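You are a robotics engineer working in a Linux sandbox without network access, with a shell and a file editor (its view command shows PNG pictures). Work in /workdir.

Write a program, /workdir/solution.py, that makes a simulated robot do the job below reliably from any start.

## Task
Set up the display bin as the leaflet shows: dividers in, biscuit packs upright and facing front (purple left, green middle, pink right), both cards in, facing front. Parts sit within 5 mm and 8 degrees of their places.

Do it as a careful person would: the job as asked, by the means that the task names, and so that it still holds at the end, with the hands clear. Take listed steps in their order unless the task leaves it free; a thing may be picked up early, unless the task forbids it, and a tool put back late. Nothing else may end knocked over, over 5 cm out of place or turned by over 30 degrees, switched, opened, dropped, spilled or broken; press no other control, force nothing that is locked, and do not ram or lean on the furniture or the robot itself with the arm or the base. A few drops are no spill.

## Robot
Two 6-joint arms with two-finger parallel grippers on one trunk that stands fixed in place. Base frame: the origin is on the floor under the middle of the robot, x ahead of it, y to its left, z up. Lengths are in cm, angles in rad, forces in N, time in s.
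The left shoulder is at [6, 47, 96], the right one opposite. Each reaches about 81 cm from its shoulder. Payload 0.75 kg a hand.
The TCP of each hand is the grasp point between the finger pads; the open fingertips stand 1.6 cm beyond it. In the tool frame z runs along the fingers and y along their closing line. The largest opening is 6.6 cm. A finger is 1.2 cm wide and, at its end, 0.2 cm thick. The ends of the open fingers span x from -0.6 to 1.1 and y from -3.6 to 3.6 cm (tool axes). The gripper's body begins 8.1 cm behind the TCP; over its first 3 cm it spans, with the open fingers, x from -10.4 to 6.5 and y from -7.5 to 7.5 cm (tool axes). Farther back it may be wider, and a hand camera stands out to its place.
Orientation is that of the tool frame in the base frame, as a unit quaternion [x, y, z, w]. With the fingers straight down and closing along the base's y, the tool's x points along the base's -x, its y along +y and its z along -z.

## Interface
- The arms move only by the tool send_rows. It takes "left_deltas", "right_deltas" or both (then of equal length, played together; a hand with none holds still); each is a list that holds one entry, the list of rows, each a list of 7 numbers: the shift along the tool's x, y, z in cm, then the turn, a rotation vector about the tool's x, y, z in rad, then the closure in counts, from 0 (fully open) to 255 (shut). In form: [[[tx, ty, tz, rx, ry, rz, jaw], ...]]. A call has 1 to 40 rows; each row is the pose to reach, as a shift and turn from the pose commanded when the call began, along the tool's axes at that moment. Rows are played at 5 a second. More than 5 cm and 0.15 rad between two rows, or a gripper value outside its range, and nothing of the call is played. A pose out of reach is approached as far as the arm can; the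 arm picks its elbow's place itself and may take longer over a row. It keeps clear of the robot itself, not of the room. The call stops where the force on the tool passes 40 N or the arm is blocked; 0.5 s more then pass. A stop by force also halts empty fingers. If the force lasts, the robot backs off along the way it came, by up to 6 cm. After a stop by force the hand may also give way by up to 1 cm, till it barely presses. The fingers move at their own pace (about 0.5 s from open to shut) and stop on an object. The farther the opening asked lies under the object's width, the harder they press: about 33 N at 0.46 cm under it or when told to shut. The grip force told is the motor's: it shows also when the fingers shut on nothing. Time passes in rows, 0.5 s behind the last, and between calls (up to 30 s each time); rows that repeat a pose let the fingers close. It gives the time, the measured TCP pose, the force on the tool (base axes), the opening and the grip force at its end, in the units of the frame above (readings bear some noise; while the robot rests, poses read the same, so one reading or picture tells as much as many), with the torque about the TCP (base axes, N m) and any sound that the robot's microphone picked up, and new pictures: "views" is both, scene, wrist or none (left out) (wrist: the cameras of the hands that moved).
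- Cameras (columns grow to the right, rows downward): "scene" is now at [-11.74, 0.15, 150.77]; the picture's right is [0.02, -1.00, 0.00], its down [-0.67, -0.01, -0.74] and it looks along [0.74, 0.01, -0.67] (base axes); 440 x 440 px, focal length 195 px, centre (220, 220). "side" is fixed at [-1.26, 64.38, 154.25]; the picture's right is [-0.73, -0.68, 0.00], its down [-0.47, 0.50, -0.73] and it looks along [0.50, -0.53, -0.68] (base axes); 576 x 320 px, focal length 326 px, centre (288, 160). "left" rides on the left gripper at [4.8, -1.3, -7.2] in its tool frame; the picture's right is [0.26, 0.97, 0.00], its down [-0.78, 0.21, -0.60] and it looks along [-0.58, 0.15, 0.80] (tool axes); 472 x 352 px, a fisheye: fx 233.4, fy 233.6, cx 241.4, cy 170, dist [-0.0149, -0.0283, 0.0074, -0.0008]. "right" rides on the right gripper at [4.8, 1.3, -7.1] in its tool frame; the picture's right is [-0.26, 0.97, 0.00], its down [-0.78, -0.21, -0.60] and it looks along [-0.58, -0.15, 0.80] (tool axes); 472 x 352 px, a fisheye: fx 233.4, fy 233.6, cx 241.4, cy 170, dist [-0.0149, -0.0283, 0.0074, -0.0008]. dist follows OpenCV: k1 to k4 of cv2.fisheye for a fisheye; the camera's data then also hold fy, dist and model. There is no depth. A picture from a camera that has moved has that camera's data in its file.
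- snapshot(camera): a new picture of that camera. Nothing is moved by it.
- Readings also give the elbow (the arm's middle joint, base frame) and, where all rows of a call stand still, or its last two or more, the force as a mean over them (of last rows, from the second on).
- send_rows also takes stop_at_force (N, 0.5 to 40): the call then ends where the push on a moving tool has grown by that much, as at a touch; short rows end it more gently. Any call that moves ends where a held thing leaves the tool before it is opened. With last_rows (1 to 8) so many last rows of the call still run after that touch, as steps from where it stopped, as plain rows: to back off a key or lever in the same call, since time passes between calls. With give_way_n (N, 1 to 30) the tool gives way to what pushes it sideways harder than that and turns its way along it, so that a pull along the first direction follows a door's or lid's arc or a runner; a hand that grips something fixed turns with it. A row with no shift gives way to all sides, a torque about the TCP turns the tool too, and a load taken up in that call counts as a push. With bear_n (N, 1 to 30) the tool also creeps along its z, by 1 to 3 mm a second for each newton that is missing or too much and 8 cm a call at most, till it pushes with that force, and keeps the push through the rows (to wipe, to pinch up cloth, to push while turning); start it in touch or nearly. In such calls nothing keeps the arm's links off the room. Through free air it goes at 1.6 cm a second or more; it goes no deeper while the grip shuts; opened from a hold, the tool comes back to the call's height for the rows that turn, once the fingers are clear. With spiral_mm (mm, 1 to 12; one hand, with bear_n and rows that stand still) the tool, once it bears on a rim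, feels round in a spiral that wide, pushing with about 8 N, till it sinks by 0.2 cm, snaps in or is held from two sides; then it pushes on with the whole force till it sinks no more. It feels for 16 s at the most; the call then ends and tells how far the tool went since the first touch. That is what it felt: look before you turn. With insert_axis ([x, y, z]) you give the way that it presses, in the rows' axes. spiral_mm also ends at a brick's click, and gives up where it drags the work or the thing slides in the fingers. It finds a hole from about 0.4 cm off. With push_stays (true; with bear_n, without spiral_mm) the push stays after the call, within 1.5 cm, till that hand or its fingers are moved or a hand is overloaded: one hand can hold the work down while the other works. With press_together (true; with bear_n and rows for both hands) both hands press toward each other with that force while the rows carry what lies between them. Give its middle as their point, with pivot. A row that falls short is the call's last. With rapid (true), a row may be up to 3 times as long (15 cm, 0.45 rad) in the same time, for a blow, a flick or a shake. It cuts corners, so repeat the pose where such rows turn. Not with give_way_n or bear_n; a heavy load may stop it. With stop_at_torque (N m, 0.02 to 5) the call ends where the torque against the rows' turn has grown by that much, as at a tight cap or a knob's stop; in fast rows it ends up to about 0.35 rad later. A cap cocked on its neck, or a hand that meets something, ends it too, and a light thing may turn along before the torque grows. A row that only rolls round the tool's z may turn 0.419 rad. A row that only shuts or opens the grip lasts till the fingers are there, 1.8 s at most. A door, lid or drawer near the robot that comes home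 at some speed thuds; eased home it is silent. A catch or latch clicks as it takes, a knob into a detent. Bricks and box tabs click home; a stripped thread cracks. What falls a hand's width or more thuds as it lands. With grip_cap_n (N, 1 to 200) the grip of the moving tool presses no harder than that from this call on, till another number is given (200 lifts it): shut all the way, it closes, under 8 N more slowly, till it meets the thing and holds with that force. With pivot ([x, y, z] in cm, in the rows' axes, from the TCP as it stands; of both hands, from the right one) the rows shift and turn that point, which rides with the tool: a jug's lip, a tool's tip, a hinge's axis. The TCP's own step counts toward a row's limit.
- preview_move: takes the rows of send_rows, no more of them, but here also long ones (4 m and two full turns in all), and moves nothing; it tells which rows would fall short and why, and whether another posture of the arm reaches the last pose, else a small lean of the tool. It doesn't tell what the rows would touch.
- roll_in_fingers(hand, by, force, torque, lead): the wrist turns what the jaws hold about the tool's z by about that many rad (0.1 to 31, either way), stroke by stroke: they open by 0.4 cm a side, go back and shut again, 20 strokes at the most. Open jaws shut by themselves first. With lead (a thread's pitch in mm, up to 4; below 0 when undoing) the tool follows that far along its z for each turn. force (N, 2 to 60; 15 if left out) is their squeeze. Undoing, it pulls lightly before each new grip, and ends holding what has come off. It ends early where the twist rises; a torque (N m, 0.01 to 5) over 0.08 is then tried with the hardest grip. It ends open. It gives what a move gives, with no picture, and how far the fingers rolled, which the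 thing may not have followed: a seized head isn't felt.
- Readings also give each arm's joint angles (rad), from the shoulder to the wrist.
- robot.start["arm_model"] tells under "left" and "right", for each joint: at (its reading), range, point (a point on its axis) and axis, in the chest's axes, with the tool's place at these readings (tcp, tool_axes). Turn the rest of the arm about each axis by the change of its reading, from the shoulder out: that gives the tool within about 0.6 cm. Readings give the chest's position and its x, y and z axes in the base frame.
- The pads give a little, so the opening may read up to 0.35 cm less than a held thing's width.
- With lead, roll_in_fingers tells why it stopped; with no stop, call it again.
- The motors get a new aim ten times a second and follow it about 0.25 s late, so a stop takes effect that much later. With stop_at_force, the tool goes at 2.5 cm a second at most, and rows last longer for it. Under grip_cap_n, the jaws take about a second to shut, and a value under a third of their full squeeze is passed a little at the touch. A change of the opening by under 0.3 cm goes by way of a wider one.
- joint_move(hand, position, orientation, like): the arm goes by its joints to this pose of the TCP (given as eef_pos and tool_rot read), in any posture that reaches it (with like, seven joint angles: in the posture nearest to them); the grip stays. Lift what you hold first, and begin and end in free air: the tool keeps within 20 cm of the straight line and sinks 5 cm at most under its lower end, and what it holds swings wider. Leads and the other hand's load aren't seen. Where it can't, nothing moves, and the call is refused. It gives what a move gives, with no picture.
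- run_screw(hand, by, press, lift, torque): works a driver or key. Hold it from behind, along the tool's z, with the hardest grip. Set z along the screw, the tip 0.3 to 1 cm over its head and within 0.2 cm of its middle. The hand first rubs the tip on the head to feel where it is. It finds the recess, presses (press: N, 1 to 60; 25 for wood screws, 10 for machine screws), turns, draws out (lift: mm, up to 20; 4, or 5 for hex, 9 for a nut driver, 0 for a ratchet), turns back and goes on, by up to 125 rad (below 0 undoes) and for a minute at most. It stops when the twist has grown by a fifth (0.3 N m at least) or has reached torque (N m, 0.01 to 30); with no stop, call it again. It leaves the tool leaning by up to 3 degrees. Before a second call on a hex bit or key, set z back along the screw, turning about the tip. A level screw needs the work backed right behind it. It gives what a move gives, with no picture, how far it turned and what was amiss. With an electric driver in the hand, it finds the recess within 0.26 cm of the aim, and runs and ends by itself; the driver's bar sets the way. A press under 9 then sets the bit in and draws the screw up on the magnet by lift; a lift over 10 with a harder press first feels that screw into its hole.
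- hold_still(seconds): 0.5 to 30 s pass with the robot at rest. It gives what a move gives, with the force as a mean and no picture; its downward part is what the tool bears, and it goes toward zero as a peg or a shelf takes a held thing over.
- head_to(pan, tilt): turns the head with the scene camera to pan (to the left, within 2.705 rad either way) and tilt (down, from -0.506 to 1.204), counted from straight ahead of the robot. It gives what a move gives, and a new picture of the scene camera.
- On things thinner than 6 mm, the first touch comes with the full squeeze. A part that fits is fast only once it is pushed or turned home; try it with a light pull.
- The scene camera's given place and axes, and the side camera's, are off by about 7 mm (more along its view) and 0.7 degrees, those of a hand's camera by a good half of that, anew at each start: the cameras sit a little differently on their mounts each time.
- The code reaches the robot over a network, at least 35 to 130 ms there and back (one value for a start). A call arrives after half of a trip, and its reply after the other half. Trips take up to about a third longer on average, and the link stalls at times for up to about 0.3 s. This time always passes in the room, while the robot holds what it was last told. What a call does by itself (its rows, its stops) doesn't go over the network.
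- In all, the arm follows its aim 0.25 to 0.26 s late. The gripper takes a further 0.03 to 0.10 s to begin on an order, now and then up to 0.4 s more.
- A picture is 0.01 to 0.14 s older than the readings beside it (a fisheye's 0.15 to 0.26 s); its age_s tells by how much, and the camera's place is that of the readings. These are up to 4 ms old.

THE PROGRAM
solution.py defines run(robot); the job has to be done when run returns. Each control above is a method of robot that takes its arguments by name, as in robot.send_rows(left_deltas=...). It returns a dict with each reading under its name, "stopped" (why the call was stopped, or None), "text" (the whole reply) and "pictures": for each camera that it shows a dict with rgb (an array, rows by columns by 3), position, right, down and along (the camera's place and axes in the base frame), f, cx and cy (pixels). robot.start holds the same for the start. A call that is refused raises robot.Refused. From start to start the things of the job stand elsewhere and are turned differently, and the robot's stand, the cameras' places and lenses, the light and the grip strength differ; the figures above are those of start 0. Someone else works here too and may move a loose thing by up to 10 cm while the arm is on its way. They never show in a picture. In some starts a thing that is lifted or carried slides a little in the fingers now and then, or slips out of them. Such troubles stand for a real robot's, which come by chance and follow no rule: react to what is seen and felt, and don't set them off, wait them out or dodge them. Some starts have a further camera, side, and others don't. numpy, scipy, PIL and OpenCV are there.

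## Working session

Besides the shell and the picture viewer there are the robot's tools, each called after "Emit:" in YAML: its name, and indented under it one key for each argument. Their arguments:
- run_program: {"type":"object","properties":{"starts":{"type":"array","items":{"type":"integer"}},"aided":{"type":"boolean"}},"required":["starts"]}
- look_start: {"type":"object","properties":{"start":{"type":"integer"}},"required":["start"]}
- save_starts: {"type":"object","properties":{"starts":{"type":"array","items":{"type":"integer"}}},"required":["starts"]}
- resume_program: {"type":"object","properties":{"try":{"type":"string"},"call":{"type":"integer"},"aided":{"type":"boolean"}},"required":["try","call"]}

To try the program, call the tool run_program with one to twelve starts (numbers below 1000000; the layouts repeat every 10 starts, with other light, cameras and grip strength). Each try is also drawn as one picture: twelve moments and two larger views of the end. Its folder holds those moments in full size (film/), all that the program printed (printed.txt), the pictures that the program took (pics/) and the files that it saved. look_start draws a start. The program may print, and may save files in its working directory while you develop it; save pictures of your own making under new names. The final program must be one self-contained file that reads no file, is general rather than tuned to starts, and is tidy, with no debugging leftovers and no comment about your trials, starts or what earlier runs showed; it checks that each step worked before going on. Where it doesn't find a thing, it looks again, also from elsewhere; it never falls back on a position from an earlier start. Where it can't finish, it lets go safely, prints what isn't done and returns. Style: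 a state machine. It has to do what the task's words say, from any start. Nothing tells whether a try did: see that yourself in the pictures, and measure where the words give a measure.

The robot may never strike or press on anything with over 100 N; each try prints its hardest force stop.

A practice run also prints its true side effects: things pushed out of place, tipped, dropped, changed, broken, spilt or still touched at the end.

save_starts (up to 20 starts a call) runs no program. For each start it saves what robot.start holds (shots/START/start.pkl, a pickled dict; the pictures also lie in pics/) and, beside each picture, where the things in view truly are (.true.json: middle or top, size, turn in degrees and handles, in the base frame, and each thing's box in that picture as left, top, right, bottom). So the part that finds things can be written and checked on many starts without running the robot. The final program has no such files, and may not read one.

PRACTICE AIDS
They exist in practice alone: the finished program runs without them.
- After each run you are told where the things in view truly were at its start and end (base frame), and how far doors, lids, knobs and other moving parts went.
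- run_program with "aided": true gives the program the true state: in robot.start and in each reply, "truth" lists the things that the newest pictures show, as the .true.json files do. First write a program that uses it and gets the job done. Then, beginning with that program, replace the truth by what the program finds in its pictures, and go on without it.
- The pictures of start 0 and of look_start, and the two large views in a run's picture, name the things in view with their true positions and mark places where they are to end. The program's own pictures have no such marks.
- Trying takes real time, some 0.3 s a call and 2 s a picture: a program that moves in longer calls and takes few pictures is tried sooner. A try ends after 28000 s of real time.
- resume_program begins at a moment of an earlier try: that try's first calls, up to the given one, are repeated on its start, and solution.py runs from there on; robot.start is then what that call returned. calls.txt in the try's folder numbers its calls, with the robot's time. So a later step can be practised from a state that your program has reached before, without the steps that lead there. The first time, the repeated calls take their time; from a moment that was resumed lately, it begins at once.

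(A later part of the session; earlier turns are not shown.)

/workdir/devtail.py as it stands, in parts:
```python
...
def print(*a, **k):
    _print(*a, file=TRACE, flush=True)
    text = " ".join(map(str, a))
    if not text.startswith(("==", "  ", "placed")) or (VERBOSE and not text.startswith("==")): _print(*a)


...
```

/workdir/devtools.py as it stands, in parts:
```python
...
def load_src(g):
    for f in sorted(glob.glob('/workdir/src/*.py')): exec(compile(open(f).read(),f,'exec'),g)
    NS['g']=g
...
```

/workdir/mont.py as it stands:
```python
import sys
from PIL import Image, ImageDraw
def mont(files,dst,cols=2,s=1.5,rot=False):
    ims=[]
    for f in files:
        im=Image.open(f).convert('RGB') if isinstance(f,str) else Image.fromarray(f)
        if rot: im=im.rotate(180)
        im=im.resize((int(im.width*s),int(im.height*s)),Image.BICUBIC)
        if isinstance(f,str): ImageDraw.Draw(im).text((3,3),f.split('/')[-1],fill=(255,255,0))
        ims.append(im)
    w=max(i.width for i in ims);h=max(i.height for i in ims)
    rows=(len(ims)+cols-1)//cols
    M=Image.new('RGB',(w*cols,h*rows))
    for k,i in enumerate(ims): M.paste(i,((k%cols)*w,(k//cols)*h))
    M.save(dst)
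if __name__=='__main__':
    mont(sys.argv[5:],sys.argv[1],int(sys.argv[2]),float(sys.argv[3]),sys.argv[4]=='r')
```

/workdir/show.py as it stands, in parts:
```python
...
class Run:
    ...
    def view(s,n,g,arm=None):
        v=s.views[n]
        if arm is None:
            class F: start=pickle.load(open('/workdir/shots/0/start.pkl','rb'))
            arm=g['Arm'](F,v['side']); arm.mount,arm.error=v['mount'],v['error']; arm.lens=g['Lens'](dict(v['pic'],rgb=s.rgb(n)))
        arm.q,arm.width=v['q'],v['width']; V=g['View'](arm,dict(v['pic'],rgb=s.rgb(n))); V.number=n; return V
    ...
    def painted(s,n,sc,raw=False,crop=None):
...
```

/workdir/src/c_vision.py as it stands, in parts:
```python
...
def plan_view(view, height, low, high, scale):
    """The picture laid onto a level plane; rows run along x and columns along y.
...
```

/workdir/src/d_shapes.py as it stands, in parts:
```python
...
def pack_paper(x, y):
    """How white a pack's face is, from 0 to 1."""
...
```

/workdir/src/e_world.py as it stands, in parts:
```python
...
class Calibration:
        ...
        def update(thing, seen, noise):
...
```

```bash
cd /workdir; cat src/g_work.py
```

```text
# ---------------------------------------------------------------- grips and pushes

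TIP = np.array([0.3, 0, 1.62])
FINE_FINGERS = fingers(0.0, finger_skin(0.1))
PACK_SQUEEZE, PLATE_SQUEEZE = 8.0, 25.0
PLATE_OPENING = 2.0
# How a part that is pinched by its faces may have slid in the fingers.
IN_PLANE = spread([0.8, 0.8, 0.12], [0.7, 0.7, 8])
# The pose of a pack as it passes from one hand to the other.
MEETING = shift(29, 0, 90) @ turn("y", 30) @ UPRIGHT
# Where the middle of the bin is within reach of both arms.
WORKING_X = 42.7


def side_grip(sign, tilt, offset):
    """The tool in the frame of a lying pack that it grips by the top and bottom edges, at its left or right end."""
    depth = (0.75 - 0.45 * abs(np.sin(np.radians(tilt)))) / np.cos(np.radians(tilt))
    return turn("z", 90 - 90 * sign) @ shift(-offset) @ turn("y", 180 - tilt) @ shift(-TIP[0], 0, depth - TIP[2])


def top_grip(sign, tilt, along, height):
    """The tool in the frame of an upright part that it pinches from above, leaning to the part's left or right."""
    c, s = np.cos(np.radians(tilt)), np.sin(np.radians(tilt))
    x, z = np.array([-sign * c, -s, 0]), np.array([sign * s, -c, 0])
    return frame(np.stack([x, np.cross(z, x), z], 1), [-sign * along, height, 0]) @ shift(*-TIP)


def passing_grips(arm):
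    """Grips on a lying pack that leave its top edge free for the other hand."""
    return [side_grip(arm.sign, tilt, 2.0) for tilt in (20, 12, 28)]


def taking_grip(arm):
    return top_grip(arm.sign, 33, 0.3, 1.0)


SHIFTING_GRIPS = [side_grip(sign, tilt, offset) for tilt, offset in ((10, 0.5), (0, 0), (20, 1.5), (30, 2), (40, 2.3))
                  for sign in (1, -1)]


def plate_grips(kind):
    length, height, _ = PLATES[kind][0]
    return [top_grip(sign, tilt, along, height - 1.8) for tilt in (15, 22, 29, 35)
            for along in (0, 0.2 * length, 0.4 * length) for sign in (1, -1)]


def leeway(arm, pose, opening, clutter):
    """How many cm there are to spare, in reach and in room, when the hand comes down to a pose."""
    return min(arm.reserve(pose), arm.reserve(raised(pose, 7)), clutter.clearance(carry(pose, HAND_SKIN)) - 0.5,
               2 * clutter.clearance(carry(pose, fingers(opening))) + 0.4)


def box_faces(half, top, corner):
    """The upright faces of a box: the middle of the top edge, the way inward and the half length to push on."""
    return [(np.array([-x * half[0], -y * half[1], top]), np.array([x, y, 0]), abs(y * half[0] + x * half[1]) - corner)
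            for x, y in ((1, 0), (-1, 0), (0, 1), (0, -1))]


def pusher(arm, point, inward, depth):
    """The pose at which the shut fingers reach below a point on a top edge and touch there, or None."""
    x, y, _ = point - arm.shoulder
    for tilt in range(12, 56):
        lean = turn("z", np.degrees(np.arctan2(y, x))) @ turn("y", 180 - tilt)
        tips = carry(lean, FINE_FINGERS)
        top = tips[:, 2].min() + min(depth, 1.7 * np.tan(np.radians(78 - tilt)))
        low = tips[tips[:, 2] < top]
        lead = low[low @ inward > (low @ inward).max() - 0.05].mean(0)
        pose = shift(*(point - [lead[0], lead[1], top])) @ lean
        if arm.reserve(pose) > 0:
            return pose
    return None


def strokes(pose, faces, radius):
    """The pushes on a thing's faces, each as the point pushed, the way inward and the poses that the thing passes.

    The thing turns by the push's lever over the square of the radius at which it rests on the table.
    """
    for (middle, inward, half), part, angle, cm in itertools.product(faces, np.linspace(-1, 1, 7), (-20, 0, 20), (1.5, 3, 6)):
        point, way = middle + part * half * np.cross([0, 0, 1], inward), carry(turn("z", angle), inward)
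        count = int(cm / 0.7)
        half_turn = turn("z", np.degrees(np.cross(point, way)[2] / radius ** 2) * cm / count / 2)
        step = half_turn @ shift(*way * cm / count) @ half_turn
        yield point, inward, list(itertools.accumulate([step] * count, np.matmul, initial=pose))


def plan_push(arm, pose, faces, radius, depth, cost, clutter):
    """The hand's path for the push that lowers the cost of a thing's pose most, and the poses of the thing."""
    options = [(cost(poses[-1]) + 0.03 * len(poses), point, inward, poses) for point, inward, poses in strokes(pose, faces, radius)]
    now = cost(pose)
    for after, point, inward, poses in sorted(options, key=lambda option: option[0]):
        if after > now - 0.1:
            break
        path = []
        for at in [pose @ shift(*-0.5 * inward), *poses]:
            hand = pusher(arm, carry(at, point), at[:3, :3] @ inward, depth)
            if hand is None or clutter.clearance(carry(hand, np.r_[HAND_SKIN, fingers(0)])) < 0:
                break
            path.append(hand)
        else:
            return path, poses
    raise Trouble("no push helps")


# ---------------------------------------------------------------- the hands' work


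class Work:
    """What the hands do. Every step is checked, and raises Trouble where it did not work."""

    def __init__(self, room):
        self.room = room

    def hold(self, arm, thing):
        thing.grasp, arm.held = inv(arm.pose) @ thing.pose, thing

    def fits(self, arm, width):
        return abs(arm.width - width) < (0.5 if width > 1 else 0.2)

    def close(self, arm, width, force):
        arm.grip(0, force)
        if not self.fits(arm, width):
            raise Trouble(f"the {arm.side} fingers shut to {arm.width:.2f} cm, not to {width:.2f}")

    def check_hold(self, arm):
        if not self.fits(arm, arm.held.width):
            raise Trouble(f"the {arm.side} hand has lost its hold, the fingers stand at {arm.width:.2f} cm")

    def get_clear(self, arm):
        """Lets go of anything that is not meant to be held, and draws the hand back into free air."""
        room = self.room
        arm.note(room.robot.hold_still(seconds=0.5))
        if arm.held and not self.fits(arm, arm.held.width):
            arm.held = None
        if not arm.held and arm.opening < arm.width - 0.1:
            arm.grip(min(arm.width + 0.8, WIDEST))
        obstacles = room.obstacles(arm)
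        if obstacles.clearance(arm.skin(arm.q)) < 1.0:
            arm.goal = arm.q
            near_other = room.other(arm).body().clearance(arm.skin(arm.q)) < 2.0 and not arm.held
            ways = [arm.pose @ shift(z=-5)] * near_other + [raised(arm.pose, 8), arm.pose @ shift(z=-6), raised(arm.pose, 4)]
            way = next((way for way in ways if arm.joints_for(way, 0.04) is not None), None)
            if way is not None:
                arm.line(way, 1.0)

    def lower(self, arm, pose, step=0.8):
        arm.line(pose, step)
        if arm.pose[2, 3] > pose[2, 3] + 0.25:
            arm.settle(pose, 0.25, tries=2)
        if arm.pose[2, 3] > pose[2, 3] + 0.45:
            raise Trouble(f"the {arm.side} hand met something on its way down")

    def measure_grasp(self, arm, views, sigma):
        """Finds how the held thing lies in the hand. Returns how far its corners were from where they were thought."""
        thing = arm.held
        self.check_hold(arm)
        fit = self.room.refit(thing, views, sigma, (14, 9, 6, 4, 3) if thing.kind in FLAVOURS else (14, 9, 6, 5))
        if fit.score < 0.55 or fit.hits < 12:
            raise Trouble(f"the {thing.kind} part does not show in the {arm.side} hand")
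        moved = np.linalg.norm(carry(fit.pose, thing.skin) - carry(thing.pose, thing.skin), axis=1).max()
        thing.pose = fit.pose
        self.hold(arm, thing)
        return moved

    # ------------------------------------------------------------ packs

    def pick_pack(self, arm, pack, grip):
        room = self.room
        arm.opening = WIDEST
        planned = pack.pose
        room.go(arm, raised(pack.pose @ grip, 6))
        if pack not in room.observe(room.look(arm)):
            room.forget(pack)
            raise Trouble("a pack is not where it was")
        if apart(planned, pack.pose)[0] > 1.0 or apart(planned, pack.pose)[1] > 10:
            raise Trouble("a pack has moved")
        goal = pack.pose @ grip
        room.calibration.release(pack)
        arm.line(raised(goal, 2.4))
        arm.settle(raised(goal, 2.4), 0.15)
        self.lower(arm, goal)
        self.close(arm, 2 * PACK[1], PACK_SQUEEZE)
        room.forget(pack)
        self.hold(arm, pack)
        arm.line(raised(goal, 6))
        self.check_hold(arm)

    def free_spot(self, arm, pack, keep_clear):
        """A pose on the table for the held pack, from which it is easily picked again."""
        room = self.room
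        clutter, options = room.clutter(), []
        for x, y, degrees in grid(np.arange(25, 58, 2), np.arange(2, 52, 2) * arm.sign, np.arange(-180, 180, 30)):
            spot = flat(x, y, room.table + pack.rest, degrees)
            if min(arm.reserve(spot @ inv(pack.grasp)), arm.reserve(spot @ passing_grips(arm)[0])) > 2.0:
                rim = carry(spot, grid([-3.8, 0, 3.8], [-4, -2, 0, 2, 4], [0]))
                room_left = min(clutter.clearance(rim), keep_clear.clearance(rim) + 1.5)
                if room_left > 0.8:
                    options.append((0.03 * apart(spot, pack.pose)[0] - min(room_left, 2.5), spot))
        for _, spot in sorted(options, key=lambda option: option[0]):
            if min(leeway(arm, spot @ grip, WIDEST, clutter) for grip in (inv(pack.grasp), passing_grips(arm)[0])) > 0.5:
                return spot
        raise Trouble("there is no free spot on the table")

    def put_down(self, arm, spot):
        room, pack = self.room, arm.held
        room.go(arm, raised(spot @ inv(pack.grasp), 5))
        self.check_hold(arm)
        goal = spot @ inv(pack.grasp)
        arm.line(raised(goal, 0.15), 0.8)
        arm.grip(WIDEST)
        arm.held, pack.pose, pack.credit = None, spot, 1
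        room.packs.append(pack)
        arm.line(raised(goal, 6))
        room.observe(room.look(arm))

    def hand_over(self, giver, taker):
        room, pack = self.room, giver.held
        room.go(giver, MEETING @ inv(pack.grasp))
        self.check_hold(giver)
        self.measure_grasp(giver, [room.look(giver)], spread(0.5, 5))
        goal = pack.pose @ taking_grip(taker)
        taker.opening = 3.8
        room.go(taker, goal @ shift(z=-6))
        taker.line(goal, 1.0)
        self.close(taker, 2 * PACK[2], PACK_SQUEEZE)
        self.hold(taker, pack)
        giver.held = None
        giver.grip(WIDEST)
        giver.line(giver.pose @ shift(z=-5))
        self.measure_grasp(taker, [room.look(giver)], spread(0.5, 5))

    def push(self, arm, path):
        """Comes down beside a thing with shut fingers, pushes it along the path and rises again."""
        arm.opening = 0.0
        self.room.go(arm, raised(path[0], 5))
        arm.line(raised(path[0], 2))
        self.lower(arm, path[0], 0.6)
        joints = [arm.joints_for(pose, 0.06) for pose in path[1:]]
        if any(q is None for q in joints) or not arm.follow(joints):
            raise Trouble("the push was cut short")
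        arm.line(raised(path[-2], 5))

    # ------------------------------------------------------------ plates

    def pick_plate(self, arm, index, grip):
        room = self.room
        plate = room.stock[index]
        goal = plate.pose @ grip
        arm.opening = PLATE_OPENING
        room.go(arm, raised(goal, 7))
        arm.line(raised(goal, 2.6))
        arm.settle(raised(goal, 2.6), 0.15)
        self.lower(arm, goal)
        self.close(arm, 0.25, PLATE_SQUEEZE)
        del room.stock[index]
        plate.pose = arm.pose @ inv(grip)
        self.hold(arm, plate)
        arm.line(raised(goal, 2.2), 0.5)
        arm.line(raised(goal, 9))
        self.check_hold(arm)

    # ------------------------------------------------------------ the bin

    def goal(self, arm, place, cm):
        """The pose of the hand at which what it holds is this far over its place."""
        return raised(self.room.bin.pose @ place.seat @ inv(arm.held.grasp), cm)

    def watch(self, arm):
        """Measures the bin and the held thing with both cameras."""
        room = self.room
        views = [room.look(each) for each in (room.other(arm), arm)]
        if not sum(room.bin in room.observe(view) for view in views):
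            pose = room.sight_display(views[0], 0)
            if pose is None or apart(pose, room.bin.pose)[0] > 0.5:
                raise Trouble("the bin is not where it was")
        self.measure_grasp(arm, views[:1], IN_PLANE)

    def line_up(self, arm, place, cm):
        """Brings the lower edge of the held thing to rest exactly over its place."""
        length, height, _ = BOXES[place.kind][1]
        for _ in range(5):
            foot = carry(arm.held.grasp, [[-length, -height, 0], [length, -height, 0]])
            arm.line(self.goal(arm, place, cm), 0.8)
            arm.settle(self.goal(arm, place, cm), 0.1, foot)
            self.watch(arm)
            off = carry(inv(raised(self.room.bin.pose @ place.seat, cm)) @ arm.held.pose, [[-length, -height, 0], [length, -height, 0]])
            print("  off", (off - [[-length, -height, 0], [length, -height, 0]]).ravel() * 10)
            if (np.abs(off - [[-length, -height, 0], [length, -height, 0]]) < [0.18, 0.3, 0.15]).all():
                return
        raise Trouble(f"the {place.name} does not come to rest over its place")

    def insert(self, arm, place):
        """Sets the held thing into its place, while the other hand's camera watches."""
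        room, thing, watcher = self.room, arm.held, self.room.other(arm)
        seat = room.bin.pose @ place.seat
        room.go(arm, self.goal(arm, place, max(place.gates[0] + 2, 9 - place.seat[2, 3] + BOXES[place.kind][1][1])))
        arm.line(self.goal(arm, place, place.gates[0]))
        self.check_hold(arm)
        subjects = [(thing, IN_PLANE), (Thing(thing.kind, seat), IN_PLANE / 3), (room.bin, spread(0.05, 0.2))]
        room.aim_at(watcher, raised(seat, place.gates[0] / 2)[:3, 3], unit(seat[:3, 2] * np.sign(seat[:3, 2] @ [-1, watcher.sign, 0])) + [-0.3, 0.3 * watcher.sign, 0.9], 22, subjects)
        for gate in place.gates:
            self.line_up(arm, place, gate)
        self.lower(arm, self.goal(arm, place, place.gates[-1] - 1.6), 0.5)
        self.lower(arm, self.goal(arm, place, 0.3 if thing.kind in FLAVOURS else 0), 0.6)
        self.watch(arm)
        print("  down", (to_six(inv(room.bin.pose @ place.seat) @ thing.pose) * [10, 10, 10, 57, 57, 57]).round(1))
        arm.grip(arm.width + 0.6)
        arm.held, room.placed[place] = None, thing
        room.follow_bin()
        arm.line(raised(arm.pose, 6), 1.0)
        view = room.look(watcher)
        room.observe(view)
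        fit = room.refit(thing, [view], spread(0.3, 4), (8, 5, 3))
        print("placed", place.name, "%.2f/%d" % (fit.score, fit.count), (to_six(inv(thing.pose) @ fit.pose) * [10, 10, 10, 57, 57, 57]).round(1))

    def look_at_bin(self, arm):
        room = self.room
        for toward in ((-0.6, 0.4, 1), (-0.2, 0.8, 1), (-1, 0.6, 0.8)):
            view = room.look_at(arm, carry(room.bin.pose, [-3, 3 * arm.sign, 2]), np.multiply(toward, [1, arm.sign, 1]), 22)
            pose = room.sight_display(view, 2) if room.placed else None
            if pose is not None:
                room.move_bin(pose)
            if room.bin in room.observe(view) or pose is not None:
                return
        raise Trouble("the bin does not show")

    def pull_bin(self, goal):
        """Draws the empty bin nearer by one of its ribs."""
        room = self.room
        arm = room.nearer(room.bin.pose)
        grip = shift(-1.5 * PITCH) @ UPRIGHT @ top_grip(arm.sign, 30, 0, 1.6)
        arm.opening = PLATE_OPENING
        room.go(arm, raised(room.bin.pose @ grip, 7))
        if room.bin not in room.observe(room.look(arm)):
            raise Trouble("the bin is not where it was")
        arm.line(raised(room.bin.pose @ grip, 2.5))
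        self.lower(arm, room.bin.pose @ grip)
        self.close(arm, 1.1, 20)
        arm.haul(goal @ grip)
        room.move_bin(shift(*(arm.pose - room.bin.pose @ grip)[:2, 3]) @ room.bin.pose)
        arm.line(arm.pose)
        arm.grip(PLATE_OPENING)
        arm.line(raised(arm.pose, 7))
        self.look_at_bin(arm)

    def push_bin(self, home):
        """Pushes the bin back with the tips of the open fingers at the foot of its front."""
        room = self.room
        arm = room.nearer(home)
        watcher = room.other(arm)
        touch = shift(-10.7, 0, 0.8) @ turn("y", 180 - 30) @ shift(0.15, 0, -TIP[2])
        self.look_at_bin(watcher)
        arm.opening = WIDEST
        room.go(arm, raised(room.bin.pose @ shift(-1.5) @ touch, 6))
        self.lower(arm, room.bin.pose @ shift(-1.0) @ touch)
        arm.line(room.bin.pose @ touch, 0.4)
        for short in (2.0, 0.6, 0.0, 0.0):
            if (inv(room.bin.pose) @ home)[0, 3] > short + 0.15:
                move = home @ shift(-short) @ inv(room.bin.pose)
                arm.haul(move @ arm.pose)
                room.move_bin(move @ room.bin.pose)
                self.look_at_bin(watcher)
        arm.line(shift(-2) @ arm.pose)
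        arm.line(raised(arm.pose, 7))

    def look_at_rack(self):
        room = self.room
        arm = room.nearer(room.rack.pose)
        for toward, distance, cm in (((-1, -0.2, 0.9), 24, 5), ((-0.7, 0.3, 1), 32, 12), ((-0.7, -0.3, 1), 32, 12)):
            view = room.look_at(arm, carry(room.rack.pose, [0, 0, 3]), toward, distance)
            room.observe(view)
            if room.sight_rack([view], cm):
                return
        raise Trouble("the rack does not show")
```

```bash
cd /workdir; cat src/h_job.py; cat build.py devtail.py show.py ed.py
```

```text
# ---------------------------------------------------------------- the job


def lane(pose, low, high, margin):
    """An upright box around the given corners of a thing's frame."""
    return Solids.box([low[0] - margin, low[1] - margin, -200], [high[0] + margin, high[1] + margin, 200]).at(pose)


class Job:
    """The state machine. Each state is a method that returns the name of the next state."""

    def __init__(self, robot):
        self.room = Room(robot)
        self.work = Work(self.room)
        self.state, self.troubles, self.given_up = "calibrate", 0, 0
        self.bin_home = self.rack_home = self.pack = self.lead = None

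    def step(self):
        try:
            self.state = getattr(self, self.state)()
        except (Trouble, self.room.robot.Refused) as trouble:
            print(f"{self.state}: {trouble}")
            self.troubles += 1
            self.state = "recover" if self.troubles < 12 else None

    @property
    def place(self):
        return next((place for place in PLACES if place not in self.room.placed), None)

    @property
    def bin_goal(self):
        return flat(WORKING_X, self.room.bin.pose[1, 3], self.room.table, heading(self.room.bin.pose))

    def lanes(self):
        """Where no pack is to be put down."""
        room = self.room
        solids = lane(self.bin_goal, [-10.7, -13.3], [30, 13.3], 3.5) + lane(shift(29), [-6, -6], [6, 6], 3)
        if len(room.stock) == len(STOCK):
            solids = solids + lane(shift(y=room.rack.pose[1, 3]), [50, -9], [90, 9], 3)
        return solids

    def in_the_way(self, solids):
        packs = [pack for pack in self.room.packs if solids.clearance(carry(pack.pose, pack.skin)) < 0]
        return min(packs, key=lambda pack: pack.pose[0, 3], default=None)

    def ease(self, arm, pose, grips, clutter):
        """The grip that leaves most to spare, the earlier ones being preferred, and how much that is."""
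        spare = [min(leeway(arm, pose @ grip, WIDEST, clutter), 1.0) - 0.02 * i for i, grip in enumerate(grips)]
        return max(spare), grips[np.argmax(spare)]

    def plate_choices(self, arm, index):
        """The grips on a plate in the rack that also serve at its place in the bin."""
        kind = STOCK[index]
        places = [place for place in PLACES if place.kind == kind]
        place = places[STOCK[:index].count(kind)] if kind != self.place.kind else self.place
        seat = self.bin_goal @ place.seat
        return [grip for grip in plate_grips(kind) if min(arm.reserve(raised(seat @ grip, cm)) for cm in (0, 9)) > 0.7]

    # ------------------------------------------------------------ states

    def calibrate(self):
        room = self.room
        for arm in room.arms:
            room.park(arm)
        for arm in room.arms:
            views = []
            room.travel(arm, posture(arm, SURVEY[0]))
            for opening in (1.2, 3.0, 4.8, WIDEST):
                arm.grip(opening)
                views.append(room.look(arm))
            if not calibrate_mount(arm, views):
                raise Trouble(f"the {arm.side} camera does not show the fingers")
        return "survey"

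    def survey(self):
        room = self.room
        for arm in room.arms:
            views = []
            for joints in SURVEY:
                room.travel(arm, posture(arm, joints))
                views.append(room.look(arm))
                room.observe(views[-1])
            if room.bin:
                for x, y, toward in ((-3, 3, (-0.7, 0.2, 1)), (0, 6, (0.1, 0.8, 1)), (0, 0, (-0.4, 0.4, 1))):
                    room.observe(room.look_at(arm, carry(room.bin.pose, [x, y * arm.sign, 2]), np.multiply(toward, [1, arm.sign, 1]), 22))
            for view in views:
                view.refresh()
            showing = [view for view in views if spot_rack(view, room.table)]
            if showing and not room.rack and room.sight_rack(showing[:3], 5):
                self.work.look_at_rack()
            room.park(arm)
        return "choose"

    def choose(self):
        room, place = self.room, self.place
        if not room.bin or not room.rack:
            return "survey"
        if room.holder:
            return "hand_over" if room.holder.held.width > 2 * PACK[2] else "insert"
        if sum(map(room.missing, FLAVOURS)) > self.given_up:
            return "search"
        if place is None:
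            return "return_bin" if self.bin_home is not None else "return_rack" if self.rack_home is not None else "finish"
        if not room.placed and room.bin.pose[0, 3] > WORKING_X + 0.8:
            self.pack = self.in_the_way(lane(self.bin_goal, [-10.7, -13.3], [0, 13.3], 2.0))
            return "shift_pack" if self.pack else "pull_bin"
        return "take_pack" if place.kind in FLAVOURS else "take_plate"

    def search(self):
        """Looks for missing packs, first around the last lead and then over the whole table."""
        room = self.room

        def views():
            if self.lead is not None:
                arm = room.nearer(self.lead)
                for side in (0.4, -0.3):
                    yield room.look_at(arm, [*self.lead[:2, 3], room.table], (-0.6, side * arm.sign, 1), 28)
            for arm in sorted(room.arms, key=lambda arm: self.lead is None or arm is not room.nearer(self.lead)):
                for joints in SURVEY:
                    room.travel(arm, posture(arm, joints))
                    yield room.look(arm)
                room.park(arm)

        for view in views():
            room.observe(view)
            if sum(map(room.missing, FLAVOURS)) <= self.given_up:
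                break
        self.given_up = sum(map(room.missing, FLAVOURS))
        return "choose"

    def pull_bin(self):
        if self.bin_home is None:
            self.bin_home = self.room.bin.pose
        self.work.pull_bin(self.bin_goal)
        return "choose"

    def rack_cost(self, arm):
        """Gives, for a pose of the rack, by how much its plates are out of reach."""
        choices = {index: self.plate_choices(arm, index) for index in self.room.stock}
        return lambda pose: max(1.0 - min(1.0, max(arm.reserve(pose @ groove(index) @ grip) for grip in grips))
                                for index, grips in choices.items())

    def take_plate(self):
        room = self.room
        arm = room.nearer(room.rack.pose)
        self.work.look_at_rack()
        if self.rack_cost(arm)(room.rack.pose) > 0.6:
            return "pull_rack"
        index = min(index for index, plate in room.stock.items() if plate.kind == self.place.kind)
        plate = room.stock[index]
        grips = [grip for grip in self.plate_choices(arm, index) if arm.reserve(plate.pose @ grip) > 0.2]
        if not grips:
            return "pull_rack"
        self.work.pick_plate(arm, index, grips[0])
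        return "insert"

    def pull_rack(self):
        room = self.room
        arm, start, reach = room.nearer(room.rack.pose), room.rack.pose, self.rack_cost(room.nearer(room.rack.pose))
        if self.rack_home is None:
            self.rack_home = start
        plate = max(room.stock.values(), key=lambda plate: plate.kind == "divider")
        length, height, thickness = PLATES[plate.kind][0]
        back = (carry(inv(start) @ plate.pose, [0, height, -thickness]), np.array([-1, 0, 0]), 0.6 * length)
        fixed = room.clutter([room.rack, *room.stock.values(), *room.packs])

        def cost(pose):
            rim = carry(pose, grid([-6, -2, 2, 6], [-9, 9], [1]))
            return (reach(pose) + 0.04 * abs(wrap(heading(pose) - heading(self.rack_home)))
                    + 0.15 * abs(pose[1, 3] - self.rack_home[1, 3]) + max(0, 1.5 - fixed.clearance(rim)))

        path, poses = plan_push(arm, start, [back], 8.0, 1.8, cost, fixed)
        self.pack = self.in_the_way(sum((lane(pose, [-6.1, -6], [6.1, 6], 1.5) + lane(pose, [-2, -9], [5, 9], 1)
                                         for pose in poses[2:]), Solids()))
        if self.pack:
            return "shift_pack"
        self.work.push(arm, path)
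        room.rack.pose = poses[-2]
        for index, plate in room.stock.items():
            plate.pose = room.rack.pose @ groove(index)
        return "choose"

    def take_pack(self):
        room, place = self.room, self.place
        options = []
        for pack in room.packs:
            if pack.kind == place.kind:
                giver = room.nearer(pack.pose)
                taker = room.other(giver)
                seat = room.bin.pose @ place.seat @ taking_grip(taker)
                reach = min(taker.reserve(seat), taker.reserve(raised(seat, 9)))
                spare, grip = self.ease(giver, pack.pose, passing_grips(giver), room.clutter([pack]))
                options.append((min(reach, 0.3), reach, spare, pack, grip))
        if not options:
            self.given_up = 0
            raise Trouble(f"no {place.kind} pack is to be seen")
        _, reach, spare, self.pack, grip = max(options, key=lambda option: option[:3])
        if reach < 0:
            raise Trouble("no hand reaches the place")
        if spare < 0:
            return "shift_pack"
        self.work.pick_pack(room.nearer(self.pack.pose), self.pack, grip)
        return "hand_over"

    def shift_pack(self):
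        room, pack = self.room, self.pack
        arm = room.nearer(pack.pose)
        spare, grip = self.ease(arm, pack.pose, SHIFTING_GRIPS, room.clutter([pack]))
        if spare < -0.1:
            return "push_pack"
        self.work.pick_pack(arm, pack, grip)
        self.work.put_down(arm, self.work.free_spot(arm, pack, self.lanes()))
        return "choose"

    def push_pack(self):
        room, pack = self.room, self.pack
        arm, clutter = room.nearer(pack.pose), room.clutter([pack])
        grips = passing_grips(arm) + SHIFTING_GRIPS

        def cost(pose):
            return -self.ease(arm, pose, grips, clutter)[0] + 2 * max(0, -clutter.clearance(carry(pose, pack.skin)))

        path, poses = plan_push(arm, pack.pose, box_faces(PACK, PACK[2], 1.2), 3.4, 1.4, cost, clutter)
        room.calibration.release(pack)
        self.work.push(arm, path)
        print("expect", poses[-1][:2, 3], heading(poses[-1]), "from", pack.pose[:2, 3], heading(pack.pose))
        pack.pose, pack.credit = poses[-1], 1
        room.observe(room.look_at(arm, pack.pose[:3, 3], (-0.7, 0.1 * arm.sign, 1), 20))
        print("found", [(p.pose[:2, 3], heading(p.pose)) for p in room.packs if p.kind == pack.kind and apart(p.pose, pack.pose)[0] < 8])
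        return "choose"

    def hand_over(self):
        giver = self.room.holder
        if giver.held.kind != self.place.kind:
            self.work.put_down(giver, self.work.free_spot(giver, giver.held, self.lanes()))
            return "choose"
        self.work.hand_over(giver, self.room.other(giver))
        return "insert"

    def insert(self):
        arm = self.room.holder
        self.work.insert(arm, self.place)
        self.room.park(arm)
        return "choose"

    def return_bin(self):
        self.work.push_bin(self.bin_home)
        self.bin_home = None
        return "choose"

    def return_rack(self):
        room, home = self.room, self.rack_home
        self.work.look_at_rack()

        def cost(pose):
            return apart(pose, home)[0] + 0.15 * apart(pose, home)[1]

        if cost(room.rack.pose) < 2.0:
            self.rack_home = None
            return "choose"
        arm = room.nearer(room.rack.pose)
        path, poses = plan_push(arm, room.rack.pose, box_faces(RACK, RACK[2], 1.2), 8.0, 1.0, cost, room.clutter([room.rack]))
        self.work.push(arm, path)
        room.rack.pose = poses[-2]
        return "choose"

    def recover(self):
        self.lead = self.pack.pose if self.pack else None
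        for arm in sorted(self.room.arms, key=lambda arm: arm.held is not None):
            self.work.get_clear(arm)
        return "choose"

    def finish(self):
        for arm in self.room.arms:
            self.room.park(arm)
        return None


def run(robot):
    job = Job(robot)
    while job.state:
        job.step()
"""build.py [final] [resume=RUN:CALL] [exp=FILE] [stop=EXPR] [quiet]"""
import sys, glob
from devtools import source
opt=dict((a.split('=',1)+[1])[:2] for a in sys.argv[1:]); s=source()
if 'final' not in opt:
    res=None
    if 'resume' in opt:
        r,c=opt['resume'].split(':'); res=sorted(glob.glob(f'/workdir/runs/{r}*/snaps/{int(c):04d}_*.pkl'))[-1]; print(res)
    s+=f'\nRESUME={res!r}\nSTOP={opt.get("stop")!r}\nVERBOSE={"quiet" not in opt}\nLIMIT={opt.get("limit",400)}\n'+open('/workdir/devtail.py').read()
    if 'exp' in opt: s+='\n'+open(opt['exp']).read()
compile(s,'solution.py','exec'); open('/workdir/solution.py','w').write(s); print(len(s.split('\n')),'lines')


# ================================================================ development wrapper
import io, os, pickle, sys, time, traceback, types
np.set_printoptions(precision=2, suppress=True, linewidth=190)
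LOG = {"calls": [], "views": [], "fits": [], "notes": [], "base": 0, "parent": None}


_print, TRACE = print, open("trace.txt", "w")


def print(*a, **k):
    _print(*a, file=TRACE, flush=True)
    text = " ".join(map(str, a))
    if not text.startswith(("==", "  ", "placed")) or (VERBOSE and not text.startswith("==")): _print(*a)


class Recorder:
    def __init__(self, robot):
        self._r, self.start, self.Refused, self.count, self.time = robot, robot.start, robot.Refused, 0, 0

    def __getattr__(self, name):
        def call(**kw):
            self.count += 1
            try:
                reply = getattr(self._r, name)(**kw)
            except self.Refused as e:
                print("REFUSED", self.count, name, e)
                raise
            self.last = reply
            self.time = reply.get("time", self.time)
            LOG["calls"].append((self.count, name, kw, {k: v for k, v in reply.items() if k != "pictures"}))
            extra = [l for l in reply.get("text", "").split("\n") if any(w in l for w in ("sound", "reach", "heard", "thud", "click"))]
            if reply.get("stopped") or extra:
                print("  [call %d]" % self.count, reply.get("stopped"), extra)
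            return reply
        return call


class _P(pickle.Pickler):
    def persistent_id(self, o):
        if isinstance(o, Recorder): return "robot"
        if isinstance(o, type) and globals().get(o.__name__) is o and o.__module__ == Job.__module__: return o.__name__
        if isinstance(o, View): return "none"
        if isinstance(o, Place): return PLACES.index(o)


def _load(path, robot):
    class U(pickle.Unpickler):
        def persistent_load(self, p): return robot if p == "robot" else None if p == "none" else PLACES[p] if isinstance(p, int) else globals()[p]
    count, job = U(open(path, "rb")).load()
    keep, globals()["Room"] = Room, lambda r: job.room
    for k, v in vars(Job(robot)).items(): vars(job).setdefault(k, v)
    globals()["Room"] = keep
    job.troubles = 0
    return count, job


def snap(job):
    os.makedirs("snaps", exist_ok=True)
    R = job.room.robot
    with open("snaps/%04d_%s.pkl" % (R.count, job.state), "wb") as f: _P(f).dump((R.count, job))


_vi, _fi = View.__init__, Fit.__init__


def _view(self, arm, picture):
    _vi(self, arm, picture)
    self.number = arm.robot.count if isinstance(arm.robot, Recorder) else -1
    LOG["views"].append(dict(n=self.number, side=arm.side, q=arm.q, width=arm.width, mount=arm.mount, error=arm.error, pose=self.pose,
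                             sum=int(np.asarray(picture["rgb"], np.int64).sum()), pic={k: v for k, v in picture.items() if k != "rgb"}))


def _fit(self, shape, views, guess, sigma, reaches=(8, 5, 3, 2.5), screens=(), own=False):
    _fi(self, shape, views, guess, sigma, reaches, screens, own)
    name = next((k for k, v in SHAPES.items() if v is shape), "group")
    for v, sc in itertools.zip_longest(views, screens):
        if not own:
            uv = v.pixels(carry(self.pose, self.sight(shape, v, 2, sc, own)[0])).astype(np.float16) if self.score > 0.3 else None
            LOG["fits"].append(dict(n=getattr(v, "number", -1), kind=name, guess=guess, pose=self.pose, camera=v.pose, score=self.score,
                                    count=self.count, hits=self.hits, sigma=self.sigma, uv=uv))


_send = Arm.send


def _logged(self, aims, **options):
    before = self.q
    done = _send(self, aims, **options)
    LOG["notes"].append((self.robot.count, self.side, sys._getframe(1).f_code.co_name, before, self.goal, self.way, self.q, self.solve(self.aim), self.held and self.held.kind))
    return done


def report(job):
    room = job.room
    print("  table %.2f" % room.table, "offsets", [np.degrees(a.error[:6] * ERROR_SIZES[:6]).round(1) for a in room.arms])
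    for t in (room.bin, room.rack):
        if t: print("  ", t.kind, t.pose[:2, 3], "%.1f" % heading(t.pose))
    print("  ", len(room.packs), "packs:", "; ".join("%s %.1f %.1f %.0f c%d" % (p.kind[:2], *p.pose[:2, 3], heading(p.pose), p.credit) for p in room.packs))


def run(robot):
    View.__init__, Fit.__init__, Arm.send = _view, _fit, _logged
    R = Recorder(robot)
    t0 = time.time()
    job = None
    try:
        if RESUME:
            R.count, job = _load(RESUME, R)
            LOG["base"], LOG["parent"] = R.count, RESUME
        else:
            LOG["start"] = {k: v for k, v in robot.start.items() if k != "pictures"}
            job = Job(R)
        if "experiment" in globals():
            experiment(job)
        else:
            while job.state and not (STOP and eval(STOP)) and R.count - LOG["base"] < LIMIT:
                snap(job)
                print("==", R.count, job.state, "t=%.0f" % R.time)
                job.step()
    except Exception:
        print(traceback.format_exc())
    if job:
        snap(job)
        report(job)
    print("calls", R.count, "pictures", len(LOG["views"]), "robot time", R.time, "real %.0f" % (time.time() - t0), "cpu %.0f" % time.process_time())
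    pickle.dump(LOG, open("log.pkl", "wb"))
"""show.py RUN out cols scale n1 n2 ... (call numbers of snapshots, ranges a-b allowed) [raw] [crop=x0,y0,x1,y1]"""
from devtools import *
from PIL import Image
from mont import mont
class Run:
    def __init__(s,name):
        s.dir=sorted(glob.glob(f'/workdir/runs/{name}*'))[0]; s.log=pickle.load(open(s.dir+'/log.pkl','rb')); s.files=None
        s.views={v['n']:v for v in s.log['views']}; s.calls={c[0]:c for c in s.log['calls']}
    def rgb(s,n):
        v=s.views[n]; F=sorted(glob.glob(f"{s.dir}/pics/*_{v['side']}.png"),key=lambda f:int(os.path.basename(f).split('_')[0]))
        mine=[w['n'] for w in s.log['views'] if w['side']==v['side']]; k=mine.index(n)-len(mine)
        for f in ([F[k]] if -k<=len(F) else [])+F:
            a=np.asarray(Image.open(f).convert('RGB'))
            if int(a.astype(np.int64).sum())==v['sum']: return a
    def view(s,n,g,arm=None):
        v=s.views[n]
        if arm is None:
            class F: start=pickle.load(open('/workdir/shots/0/start.pkl','rb'))
            arm=g['Arm'](F,v['side']); arm.mount,arm.error=v['mount'],v['error']; arm.lens=g['Lens'](dict(v['pic'],rgb=s.rgb(n)))
        arm.q,arm.width=v['q'],v['width']; V=g['View'](arm,dict(v['pic'],rgb=s.rgb(n))); V.number=n; return V
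    def job(s,call,g,robot=None):
        f=sorted(glob.glob(f'{s.dir}/snaps/{call:04d}_*.pkl'))[-1] if call>=0 else sorted(glob.glob(f'{s.dir}/snaps/*.pkl'))[-1]
        class U(pickle.Unpickler):
            def persistent_load(u,p): return robot if p=='robot' else None if p=='none' else g['PLACES'][p] if isinstance(p,int) else g[p]
        return U(open(f,'rb')).load()[1]
    def painted(s,n,sc,raw=False,crop=None):
        im=cv2.resize((255*(s.rgb(n)/255.)**.8).astype(np.uint8),None,fx=sc,fy=sc,interpolation=cv2.INTER_CUBIC); best={}
        for f in s.log['fits']:
            if f['n']==n and f['uv'] is not None:
                key=(f['kind'],) if f['kind'] in('bin','group') else (f['kind'],*np.round(f['pose'][:3,3]/3))
                if key not in best or f['hits']>=best[key]['hits']: best[key]=f
        if not raw:
            for f in best.values():
                for a in f['uv'].astype(float): cv2.circle(im,tuple(((a+.5)*sc*16-8).astype(int)),13,(0,255,255) if f['score']>.7 else (255,0,0),-1,cv2.LINE_AA,4)
        im=np.ascontiguousarray(im[::-1,::-1])
        if crop: im=np.ascontiguousarray(im[int(crop[1]*sc):int(crop[3]*sc),int(crop[0]*sc):int(crop[2]*sc)])
        cv2.putText(im,'%d%s '%(n,s.views[n]['side'][0])+' '.join('%s%.2f/%d'%(f['kind'][:2],f['score'],f['count']) for f in best.values()),(3,14),0,.45,(255,255,0),1,cv2.LINE_AA)
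        return im
if __name__=='__main__':
    r=Run(sys.argv[1]); N=[]; crop=None
    for a in sys.argv[5:]:
        if a.startswith('crop='): crop=[int(x) for x in a[5:].split(',')]
        elif a!='raw': lo,hi=(a.split('-')*2)[:2]; N+=[n for n in r.views if int(lo)<=n<=int(hi)]
    print(N); mont([r.painted(n,float(sys.argv[4]),'raw' in sys.argv,crop) for n in N],f'/workdir/v/{sys.argv[2]}.png',int(sys.argv[3]),1)
def sub(f,a,b,n=1):
    f='/workdir/src/'+f if '/' not in f else f
    s=open(f).read(); assert a in s,(f,a); open(f,'w').write(s.replace(a,b,n))
```

View /workdir/start0/pics/000_side.png

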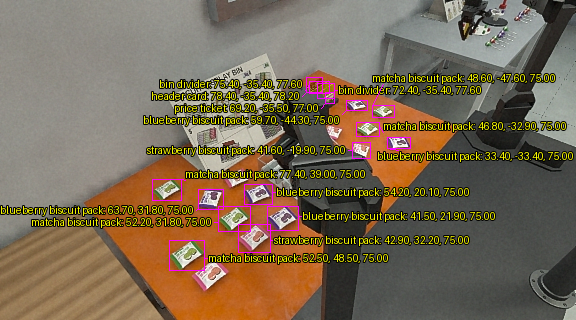

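```bash
cd /workdir; ls runs/025_start5 runs/025_start5/film; cat runs/025_start5/trace.txt | cut -c1-170 | grep -v "^  off\|^  down" | head -150; cat t15.py; cat devtools.py
```

```text
runs/025_start5:
calls.txt
film
film.png
log.pkl
pics
printed.txt
snaps
solution.py
trace.txt

runs/025_start5/film:
00_0s.png
01_46s.png
02_87s.png
03_148s.png
04_237s.png
05_331s.png
06_510s.png
07_667s.png
08_831s.png
09_1023s.png
10_1195s.png
11_1424s.png
== 0 calibrate t=0
== 32 survey t=40
== 104 choose t=164
== 104 shift_pack t=164
== 118 choose t=186
== 118 pull_bin t=186
== 137 choose t=212
== 137 take_plate t=212
== 140 pull_rack t=217
== 140 shift_pack t=217
== 154 choose t=240
== 154 take_plate t=240
== 158 pull_rack t=248
== 158 shift_pack t=248
== 171 choose t=268
== 171 take_plate t=268
== 175 pull_rack t=276
== 180 choose t=287
== 180 take_plate t=287
== 189 insert t=302
placed left divider 0.98/49 [-0.5  1.6 -0.3  0.1  0.4 -0.6]
== 224 choose t=354
== 224 take_plate t=354
== 233 insert t=369
placed right divider 0.93/52 [ 0.1  1.4 -0.6 -0.3  0.6 -0.7]
== 262 choose t=408
== 262 take_pack t=408
== 262 shift_pack t=408
== 276 choose t=430
== 276 take_pack t=430
== 285 hand_over t=446
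== 296 insert t=472
placed purple pack 5 0.88/33 [ 0.2 -0.6 -0.5  0.2 -1.5  0.4]
== 316 choose t=500
== 316 take_pack t=500
== 316 shift_pack t=500
== 316 push_pack t=500
expect [ 67.7  -54.56] 161.65997427343896 from [ 66.22 -52.02] 118.5817657618652
found []
== 324 choose t=516
== 324 search t=516
== 355 choose t=572
== 355 take_pack t=572
== 364 hand_over t=586
== 374 insert t=605
placed purple pack 4 0.85/33 [-0.2 -0.3  0.1  0.1 -1.2  0.5]
== 395 choose t=633
== 395 take_pack t=633
== 402 hand_over t=646
== 414 insert t=673
placed purple pack 3 0.89/33 [ 1.6 -1.3 -1.   0.1  0.  -0.2]
== 434 choose t=700
== 434 take_pack t=700
== 441 hand_over t=714
== 451 insert t=732
placed purple pack 2 0.91/33 [ 1.5 -0.8 -0.3  0.3 -1.2  0.6]
== 475 choose t=764
== 475 take_pack t=764
== 483 hand_over t=781
== 493 insert t=801
placed purple pack 1 0.88/32 [-0.3 -1.  -0.4  0.4 -1.2  0.9]
== 517 choose t=831
== 517 take_pack t=831
== 524 hand_over t=846
== 534 insert t=865
placed green pack 5 0.85/33 [ 1.  -1.1 -0.9  0.   0.1 -0.1]
== 579 choose t=913
== 579 take_pack t=913
== 587 hand_over t=930
== 597 insert t=950
placed green pack 4 0.86/33 [ 2.   0.1 -1.5 -0.3 -0.7  0.2]
== 621 choose t=981
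== 621 take_pack t=981
  [call 634] stopped in row 5 (left hand): the held thing left the tool; the commanded pose is now the measured one []
take_pack: the left hand was stopped
== 634 recover t=1003
== 637 choose t=1006
== 637 search t=1006
== 641 choose t=1012
== 641 take_pack t=1012
== 641 shift_pack t=1012
== 654 choose t=1032
== 654 take_pack t=1032
== 666 hand_over t=1050
== 676 insert t=1070
placed green pack 3 0.91/33 [ 0.4 -0.6 -0.2  0.   0.9  0.2]
== 696 choose t=1098
== 696 take_pack t=1098
== 706 hand_over t=1111
== 717 insert t=1138
placed green pack 2 0.88/33 [-0.3 -0.2 -0.3  0.  -0.9  0.4]
== 737 choose t=1164
== 737 take_pack t=1164
== 744 hand_over t=1179
== 754 insert t=1199
placed green pack 1 0.79/33 [-0.1 -0.3 -0.   0.3 -1.   0.4]
== 775 choose t=1225
== 775 take_pack t=1225
== 783 hand_over t=1237
== 794 insert t=1261
placed pink pack 5 0.94/33 [-1.1 -1.2 -0.9  0.2 -0.   0.6]
== 815 choose t=1290
== 815 take_pack t=1290
== 815 shift_pack t=1290
== 829 choose t=1314
== 829 take_pack t=1314
== 837 hand_over t=1330
== 847 insert t=1349
placed pink pack 4 0.90/33 [ 0.5 -0.7 -0.1  0.5  0.9  0.1]
== 869 choose t=1379
== 869 take_pack t=1379
== 869 shift_pack t=1379
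== 869 push_pack t=1379
push_pack: no push helps
== 869 recover t=1379
== 871 choose t=1384
== 871 take_pack t=1384
== 871 shift_pack t=1384
== 871 push_pack t=1384
push_pack: no push helps
== 871 recover t=1384
== 873 choose t=1388
== 873 take_pack t=1388
== 873 shift_pack t=1388
== 873 push_pack t=1388
push_pack: no push helps
== 873 recover t=1388
== 875 choose t=1393
== 875 take_pack t=1393
== 875 shift_pack t=1393
== 875 push_pack t=1393
push_pack: no push helps
== 875 recover t=1393
== 877 choose t=1397
== 877 take_pack t=1397
== 877 shift_pack t=1397
== 877 push_pack t=1397
push_pack: no push helps
== 877 recover t=1397
== 879 choose t=1402
== 879 take_pack t=1402
== 879 shift_pack t=1402
== 879 push_pack t=1402
push_pack: no push helps
== 879 recover t=1402
== 881 choose t=1406
== 881 take_pack t=1406
== 881 shift_pack t=1406
== 881 push_pack t=1406
push_pack: no push helps
from show import *
from scipy.optimize import minimize
g={}; load_src(g); globals().update({k:v for k,v in g.items() if k[0]!='_'})
r=Run('025_start5'); V=r.view(324,g); print('eye',V.eye,[(p[:2,3],heading(p),unit(V.eye-p[:3,3])[2]) for p in spot_packs(V,75.1)], unit(V.eye-[70,-55,75]))
ims=[]
for s in (0,2,5,9):
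    r=Run(f'010_start{s}'); last={v['side']:v for v in r.views.values()}; Vs=[]
    for n,v in r.views.items():
        if n<33: continue
        v['error']=last[v['side']]['error']; Vs.append(r.view(n,g))
    def mk(w,lean):
        up=np.array([np.sin(np.radians(lean)),0,np.cos(np.radians(lean))])
        E=Edges.join([Edges.line([0,-w,0],[0,w,0],40,up,'white')]+[Edges.line([0,t*w,0],[0,t*w,0]+14*up,14,[0,-t,0],'white') for t in (1,-1)])
        return lambda e,v=None:E
    res=[]
    for w in (19,20,21):
      for lean in (10,15,20,25,30):
        sh=mk(w,lean); st=seek(sh,Vs,flat(72,-4*(s in(5,9)),74.05,0),slides(4,1,0),.8)[0]
        F=Fit(sh,Vs,st,spread([2,2,.2],[.3,.3,4]),(10,7,5,4)); res.append((F.hits,w,lean,F))
    for h,w,lean,F in sorted(res,key=lambda a:-a[0])[:3]: print(s,w,lean,'%.0f/%d'%(h,F.count),F.pose[:3,3],'%.1f'%heading(F.pose))
    h,w,lean,F=max(res,key=lambda a:a[0]); V=max(Vs,key=lambda V:sample(V.free,V.pixels(carry(F.pose,mk(w,lean)(0).points))).sum())
    ims.append(paint(V,[(mk(w,lean),F.pose,(255,0,0))],1.2))
mont(ims,'/workdir/v/a.png',2,1)
"""development helpers: loading the sources, recording, snapshots, drawing"""
import glob, pickle, os, sys, json, types, numpy as np, cv2
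np.set_printoptions(precision=2,suppress=True,linewidth=170)
NS={}
def source(): return ''.join(open(f).read() for f in sorted(glob.glob('/workdir/src/*.py')))
def load_src(g):
    for f in sorted(glob.glob('/workdir/src/*.py')): exec(compile(open(f).read(),f,'exec'),g)
    NS['g']=g
def truth(s):
    seen={}
    for c in ['scene','side','left','right']:
        try: d=json.load(open(f'/workdir/shots/{s%10}/pics/000_{c}.true.json'))
        except Exception: continue
        for t in d['things']: seen[(t['name'],tuple(t['centre']))]=t
    return list(seen.values())
def paint(view,items,s=1.5,gam=.8):
    """items: (shape, pose[, colour])"""
    g=NS['g']; im=cv2.resize((255*(np.clip(view.rgb-6,0,255)/255.)**gam).astype(np.uint8),None,fx=s,fy=s,interpolation=cv2.INTER_CUBIC)
    for it in items:
        e=it[0](g['carry'](g['inv'](it[1]),view.pose[:3,3]),view).at(it[1])
        if not len(e.points): continue
        uv=view.pixels(e.points); fr=g['sample'](view.free,uv)>.99
        for a,f in zip(uv,fr):
            if f: cv2.circle(im,tuple(((a+.5)*s*16-8).astype(int)),14,it[2] if len(it)>2 else (0,255,255),-1,cv2.LINE_AA,4)
    return im
```

```bash
cd /workdir; cat > t16.py <<'E'
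from show import *
g={}; load_src(g); globals().update({k:v for k,v in g.items() if k[0]!='_'})
r=Run('025_start5'); V=r.view(324,g)
lo,hi=np.array([50.,-66]),np.array([80.,-36])
rgb, known, points = plan_view(V, 75.1 + 0.7, lo, hi, 3)
image = np.sqrt(rgb.min(2))
x, y = np.meshgrid(*[np.arange(-13, 14) / 3] * 2, indexing="ij")
angles, scores, kn = np.arange(0, 360, 15), [], []
for c, s in zip(np.cos(np.radians(angles)), np.sin(np.radians(angles))):
    along, up = c * x + s * y, c * y - s * x
    window = ((np.abs(along) < 3.6) & (np.abs(up) < 2.7)).astype(np.float32)
    window /= window.sum()
    pattern = cv2.GaussianBlur(pack_paper(along, up), (0, 0), 0.9)
    pattern -= (pattern * window).sum()
    level = cv2.filter2D(image, -1, window)
    contrast = np.sqrt(np.maximum(cv2.filter2D(image * image, -1, window) - level * level, 0) + 0.3)
    scores.append(cv2.filter2D(image, -1, pattern * window / np.sqrt((pattern ** 2 * window).sum())) / contrast); kn.append(cv2.filter2D(known.astype(np.float32), -1, window))
S=np.array(scores)
for k,a in enumerate(angles):
    i=np.unravel_index(S[k].argmax(),S[k].shape); print(a,'%.2f'%S[k][i],points[i][:2],'known %.2f'%kn[k][i])
print(V.eye)
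ims=[cv2.resize(np.clip(rgb*known[...,None]*1.3,0,255).astype(np.uint8),None,fx=4,fy=4),r.painted(324,1,True)]
mont(ims,'/workdir/v/a.png',2,1)
E
python t16.py
```

```text
0 0.43 [ 63.33 -38.67] known 0.89
15 0.48 [ 62.67 -43.33] known 0.86
30 0.46 [ 59.67 -66.  ] known 0.80
45 0.46 [ 59.67 -66.  ] known 0.83
60 0.48 [ 69.67 -53.33] known 1.00
75 0.57 [ 62. -66.] known 1.00
90 0.74 [ 62.33 -66.  ] known 1.00
105 0.57 [ 71.67 -66.  ] known 0.95
120 0.49 [ 66.67 -52.  ] known 1.00
135 0.48 [ 66.67 -51.67] known 1.00
150 0.52 [ 60.67 -63.67] known 0.86
165 0.61 [ 67.   -52.33] known 1.00
180 0.60 [ 67.   -52.33] known 1.00
195 0.50 [ 63.   -45.67] known 0.85
210 0.44 [ 58. -64.] known 0.49
225 0.54 [ 64.   -51.67] known 0.96
240 0.60 [ 64.   -51.67] known 0.97
255 0.66 [ 64. -52.] known 1.00
270 0.74 [ 64.33 -66.  ] known 1.00
285 0.57 [ 72. -66.] known 0.91
300 0.46 [ 72. -66.] known 0.91
315 0.49 [ 66.33 -54.33] known 1.00
330 0.51 [ 66.33 -54.33] known 1.00
345 0.49 [ 66.33 -54.67] known 1.00
[ 56.38 -56.21  91.48]
```

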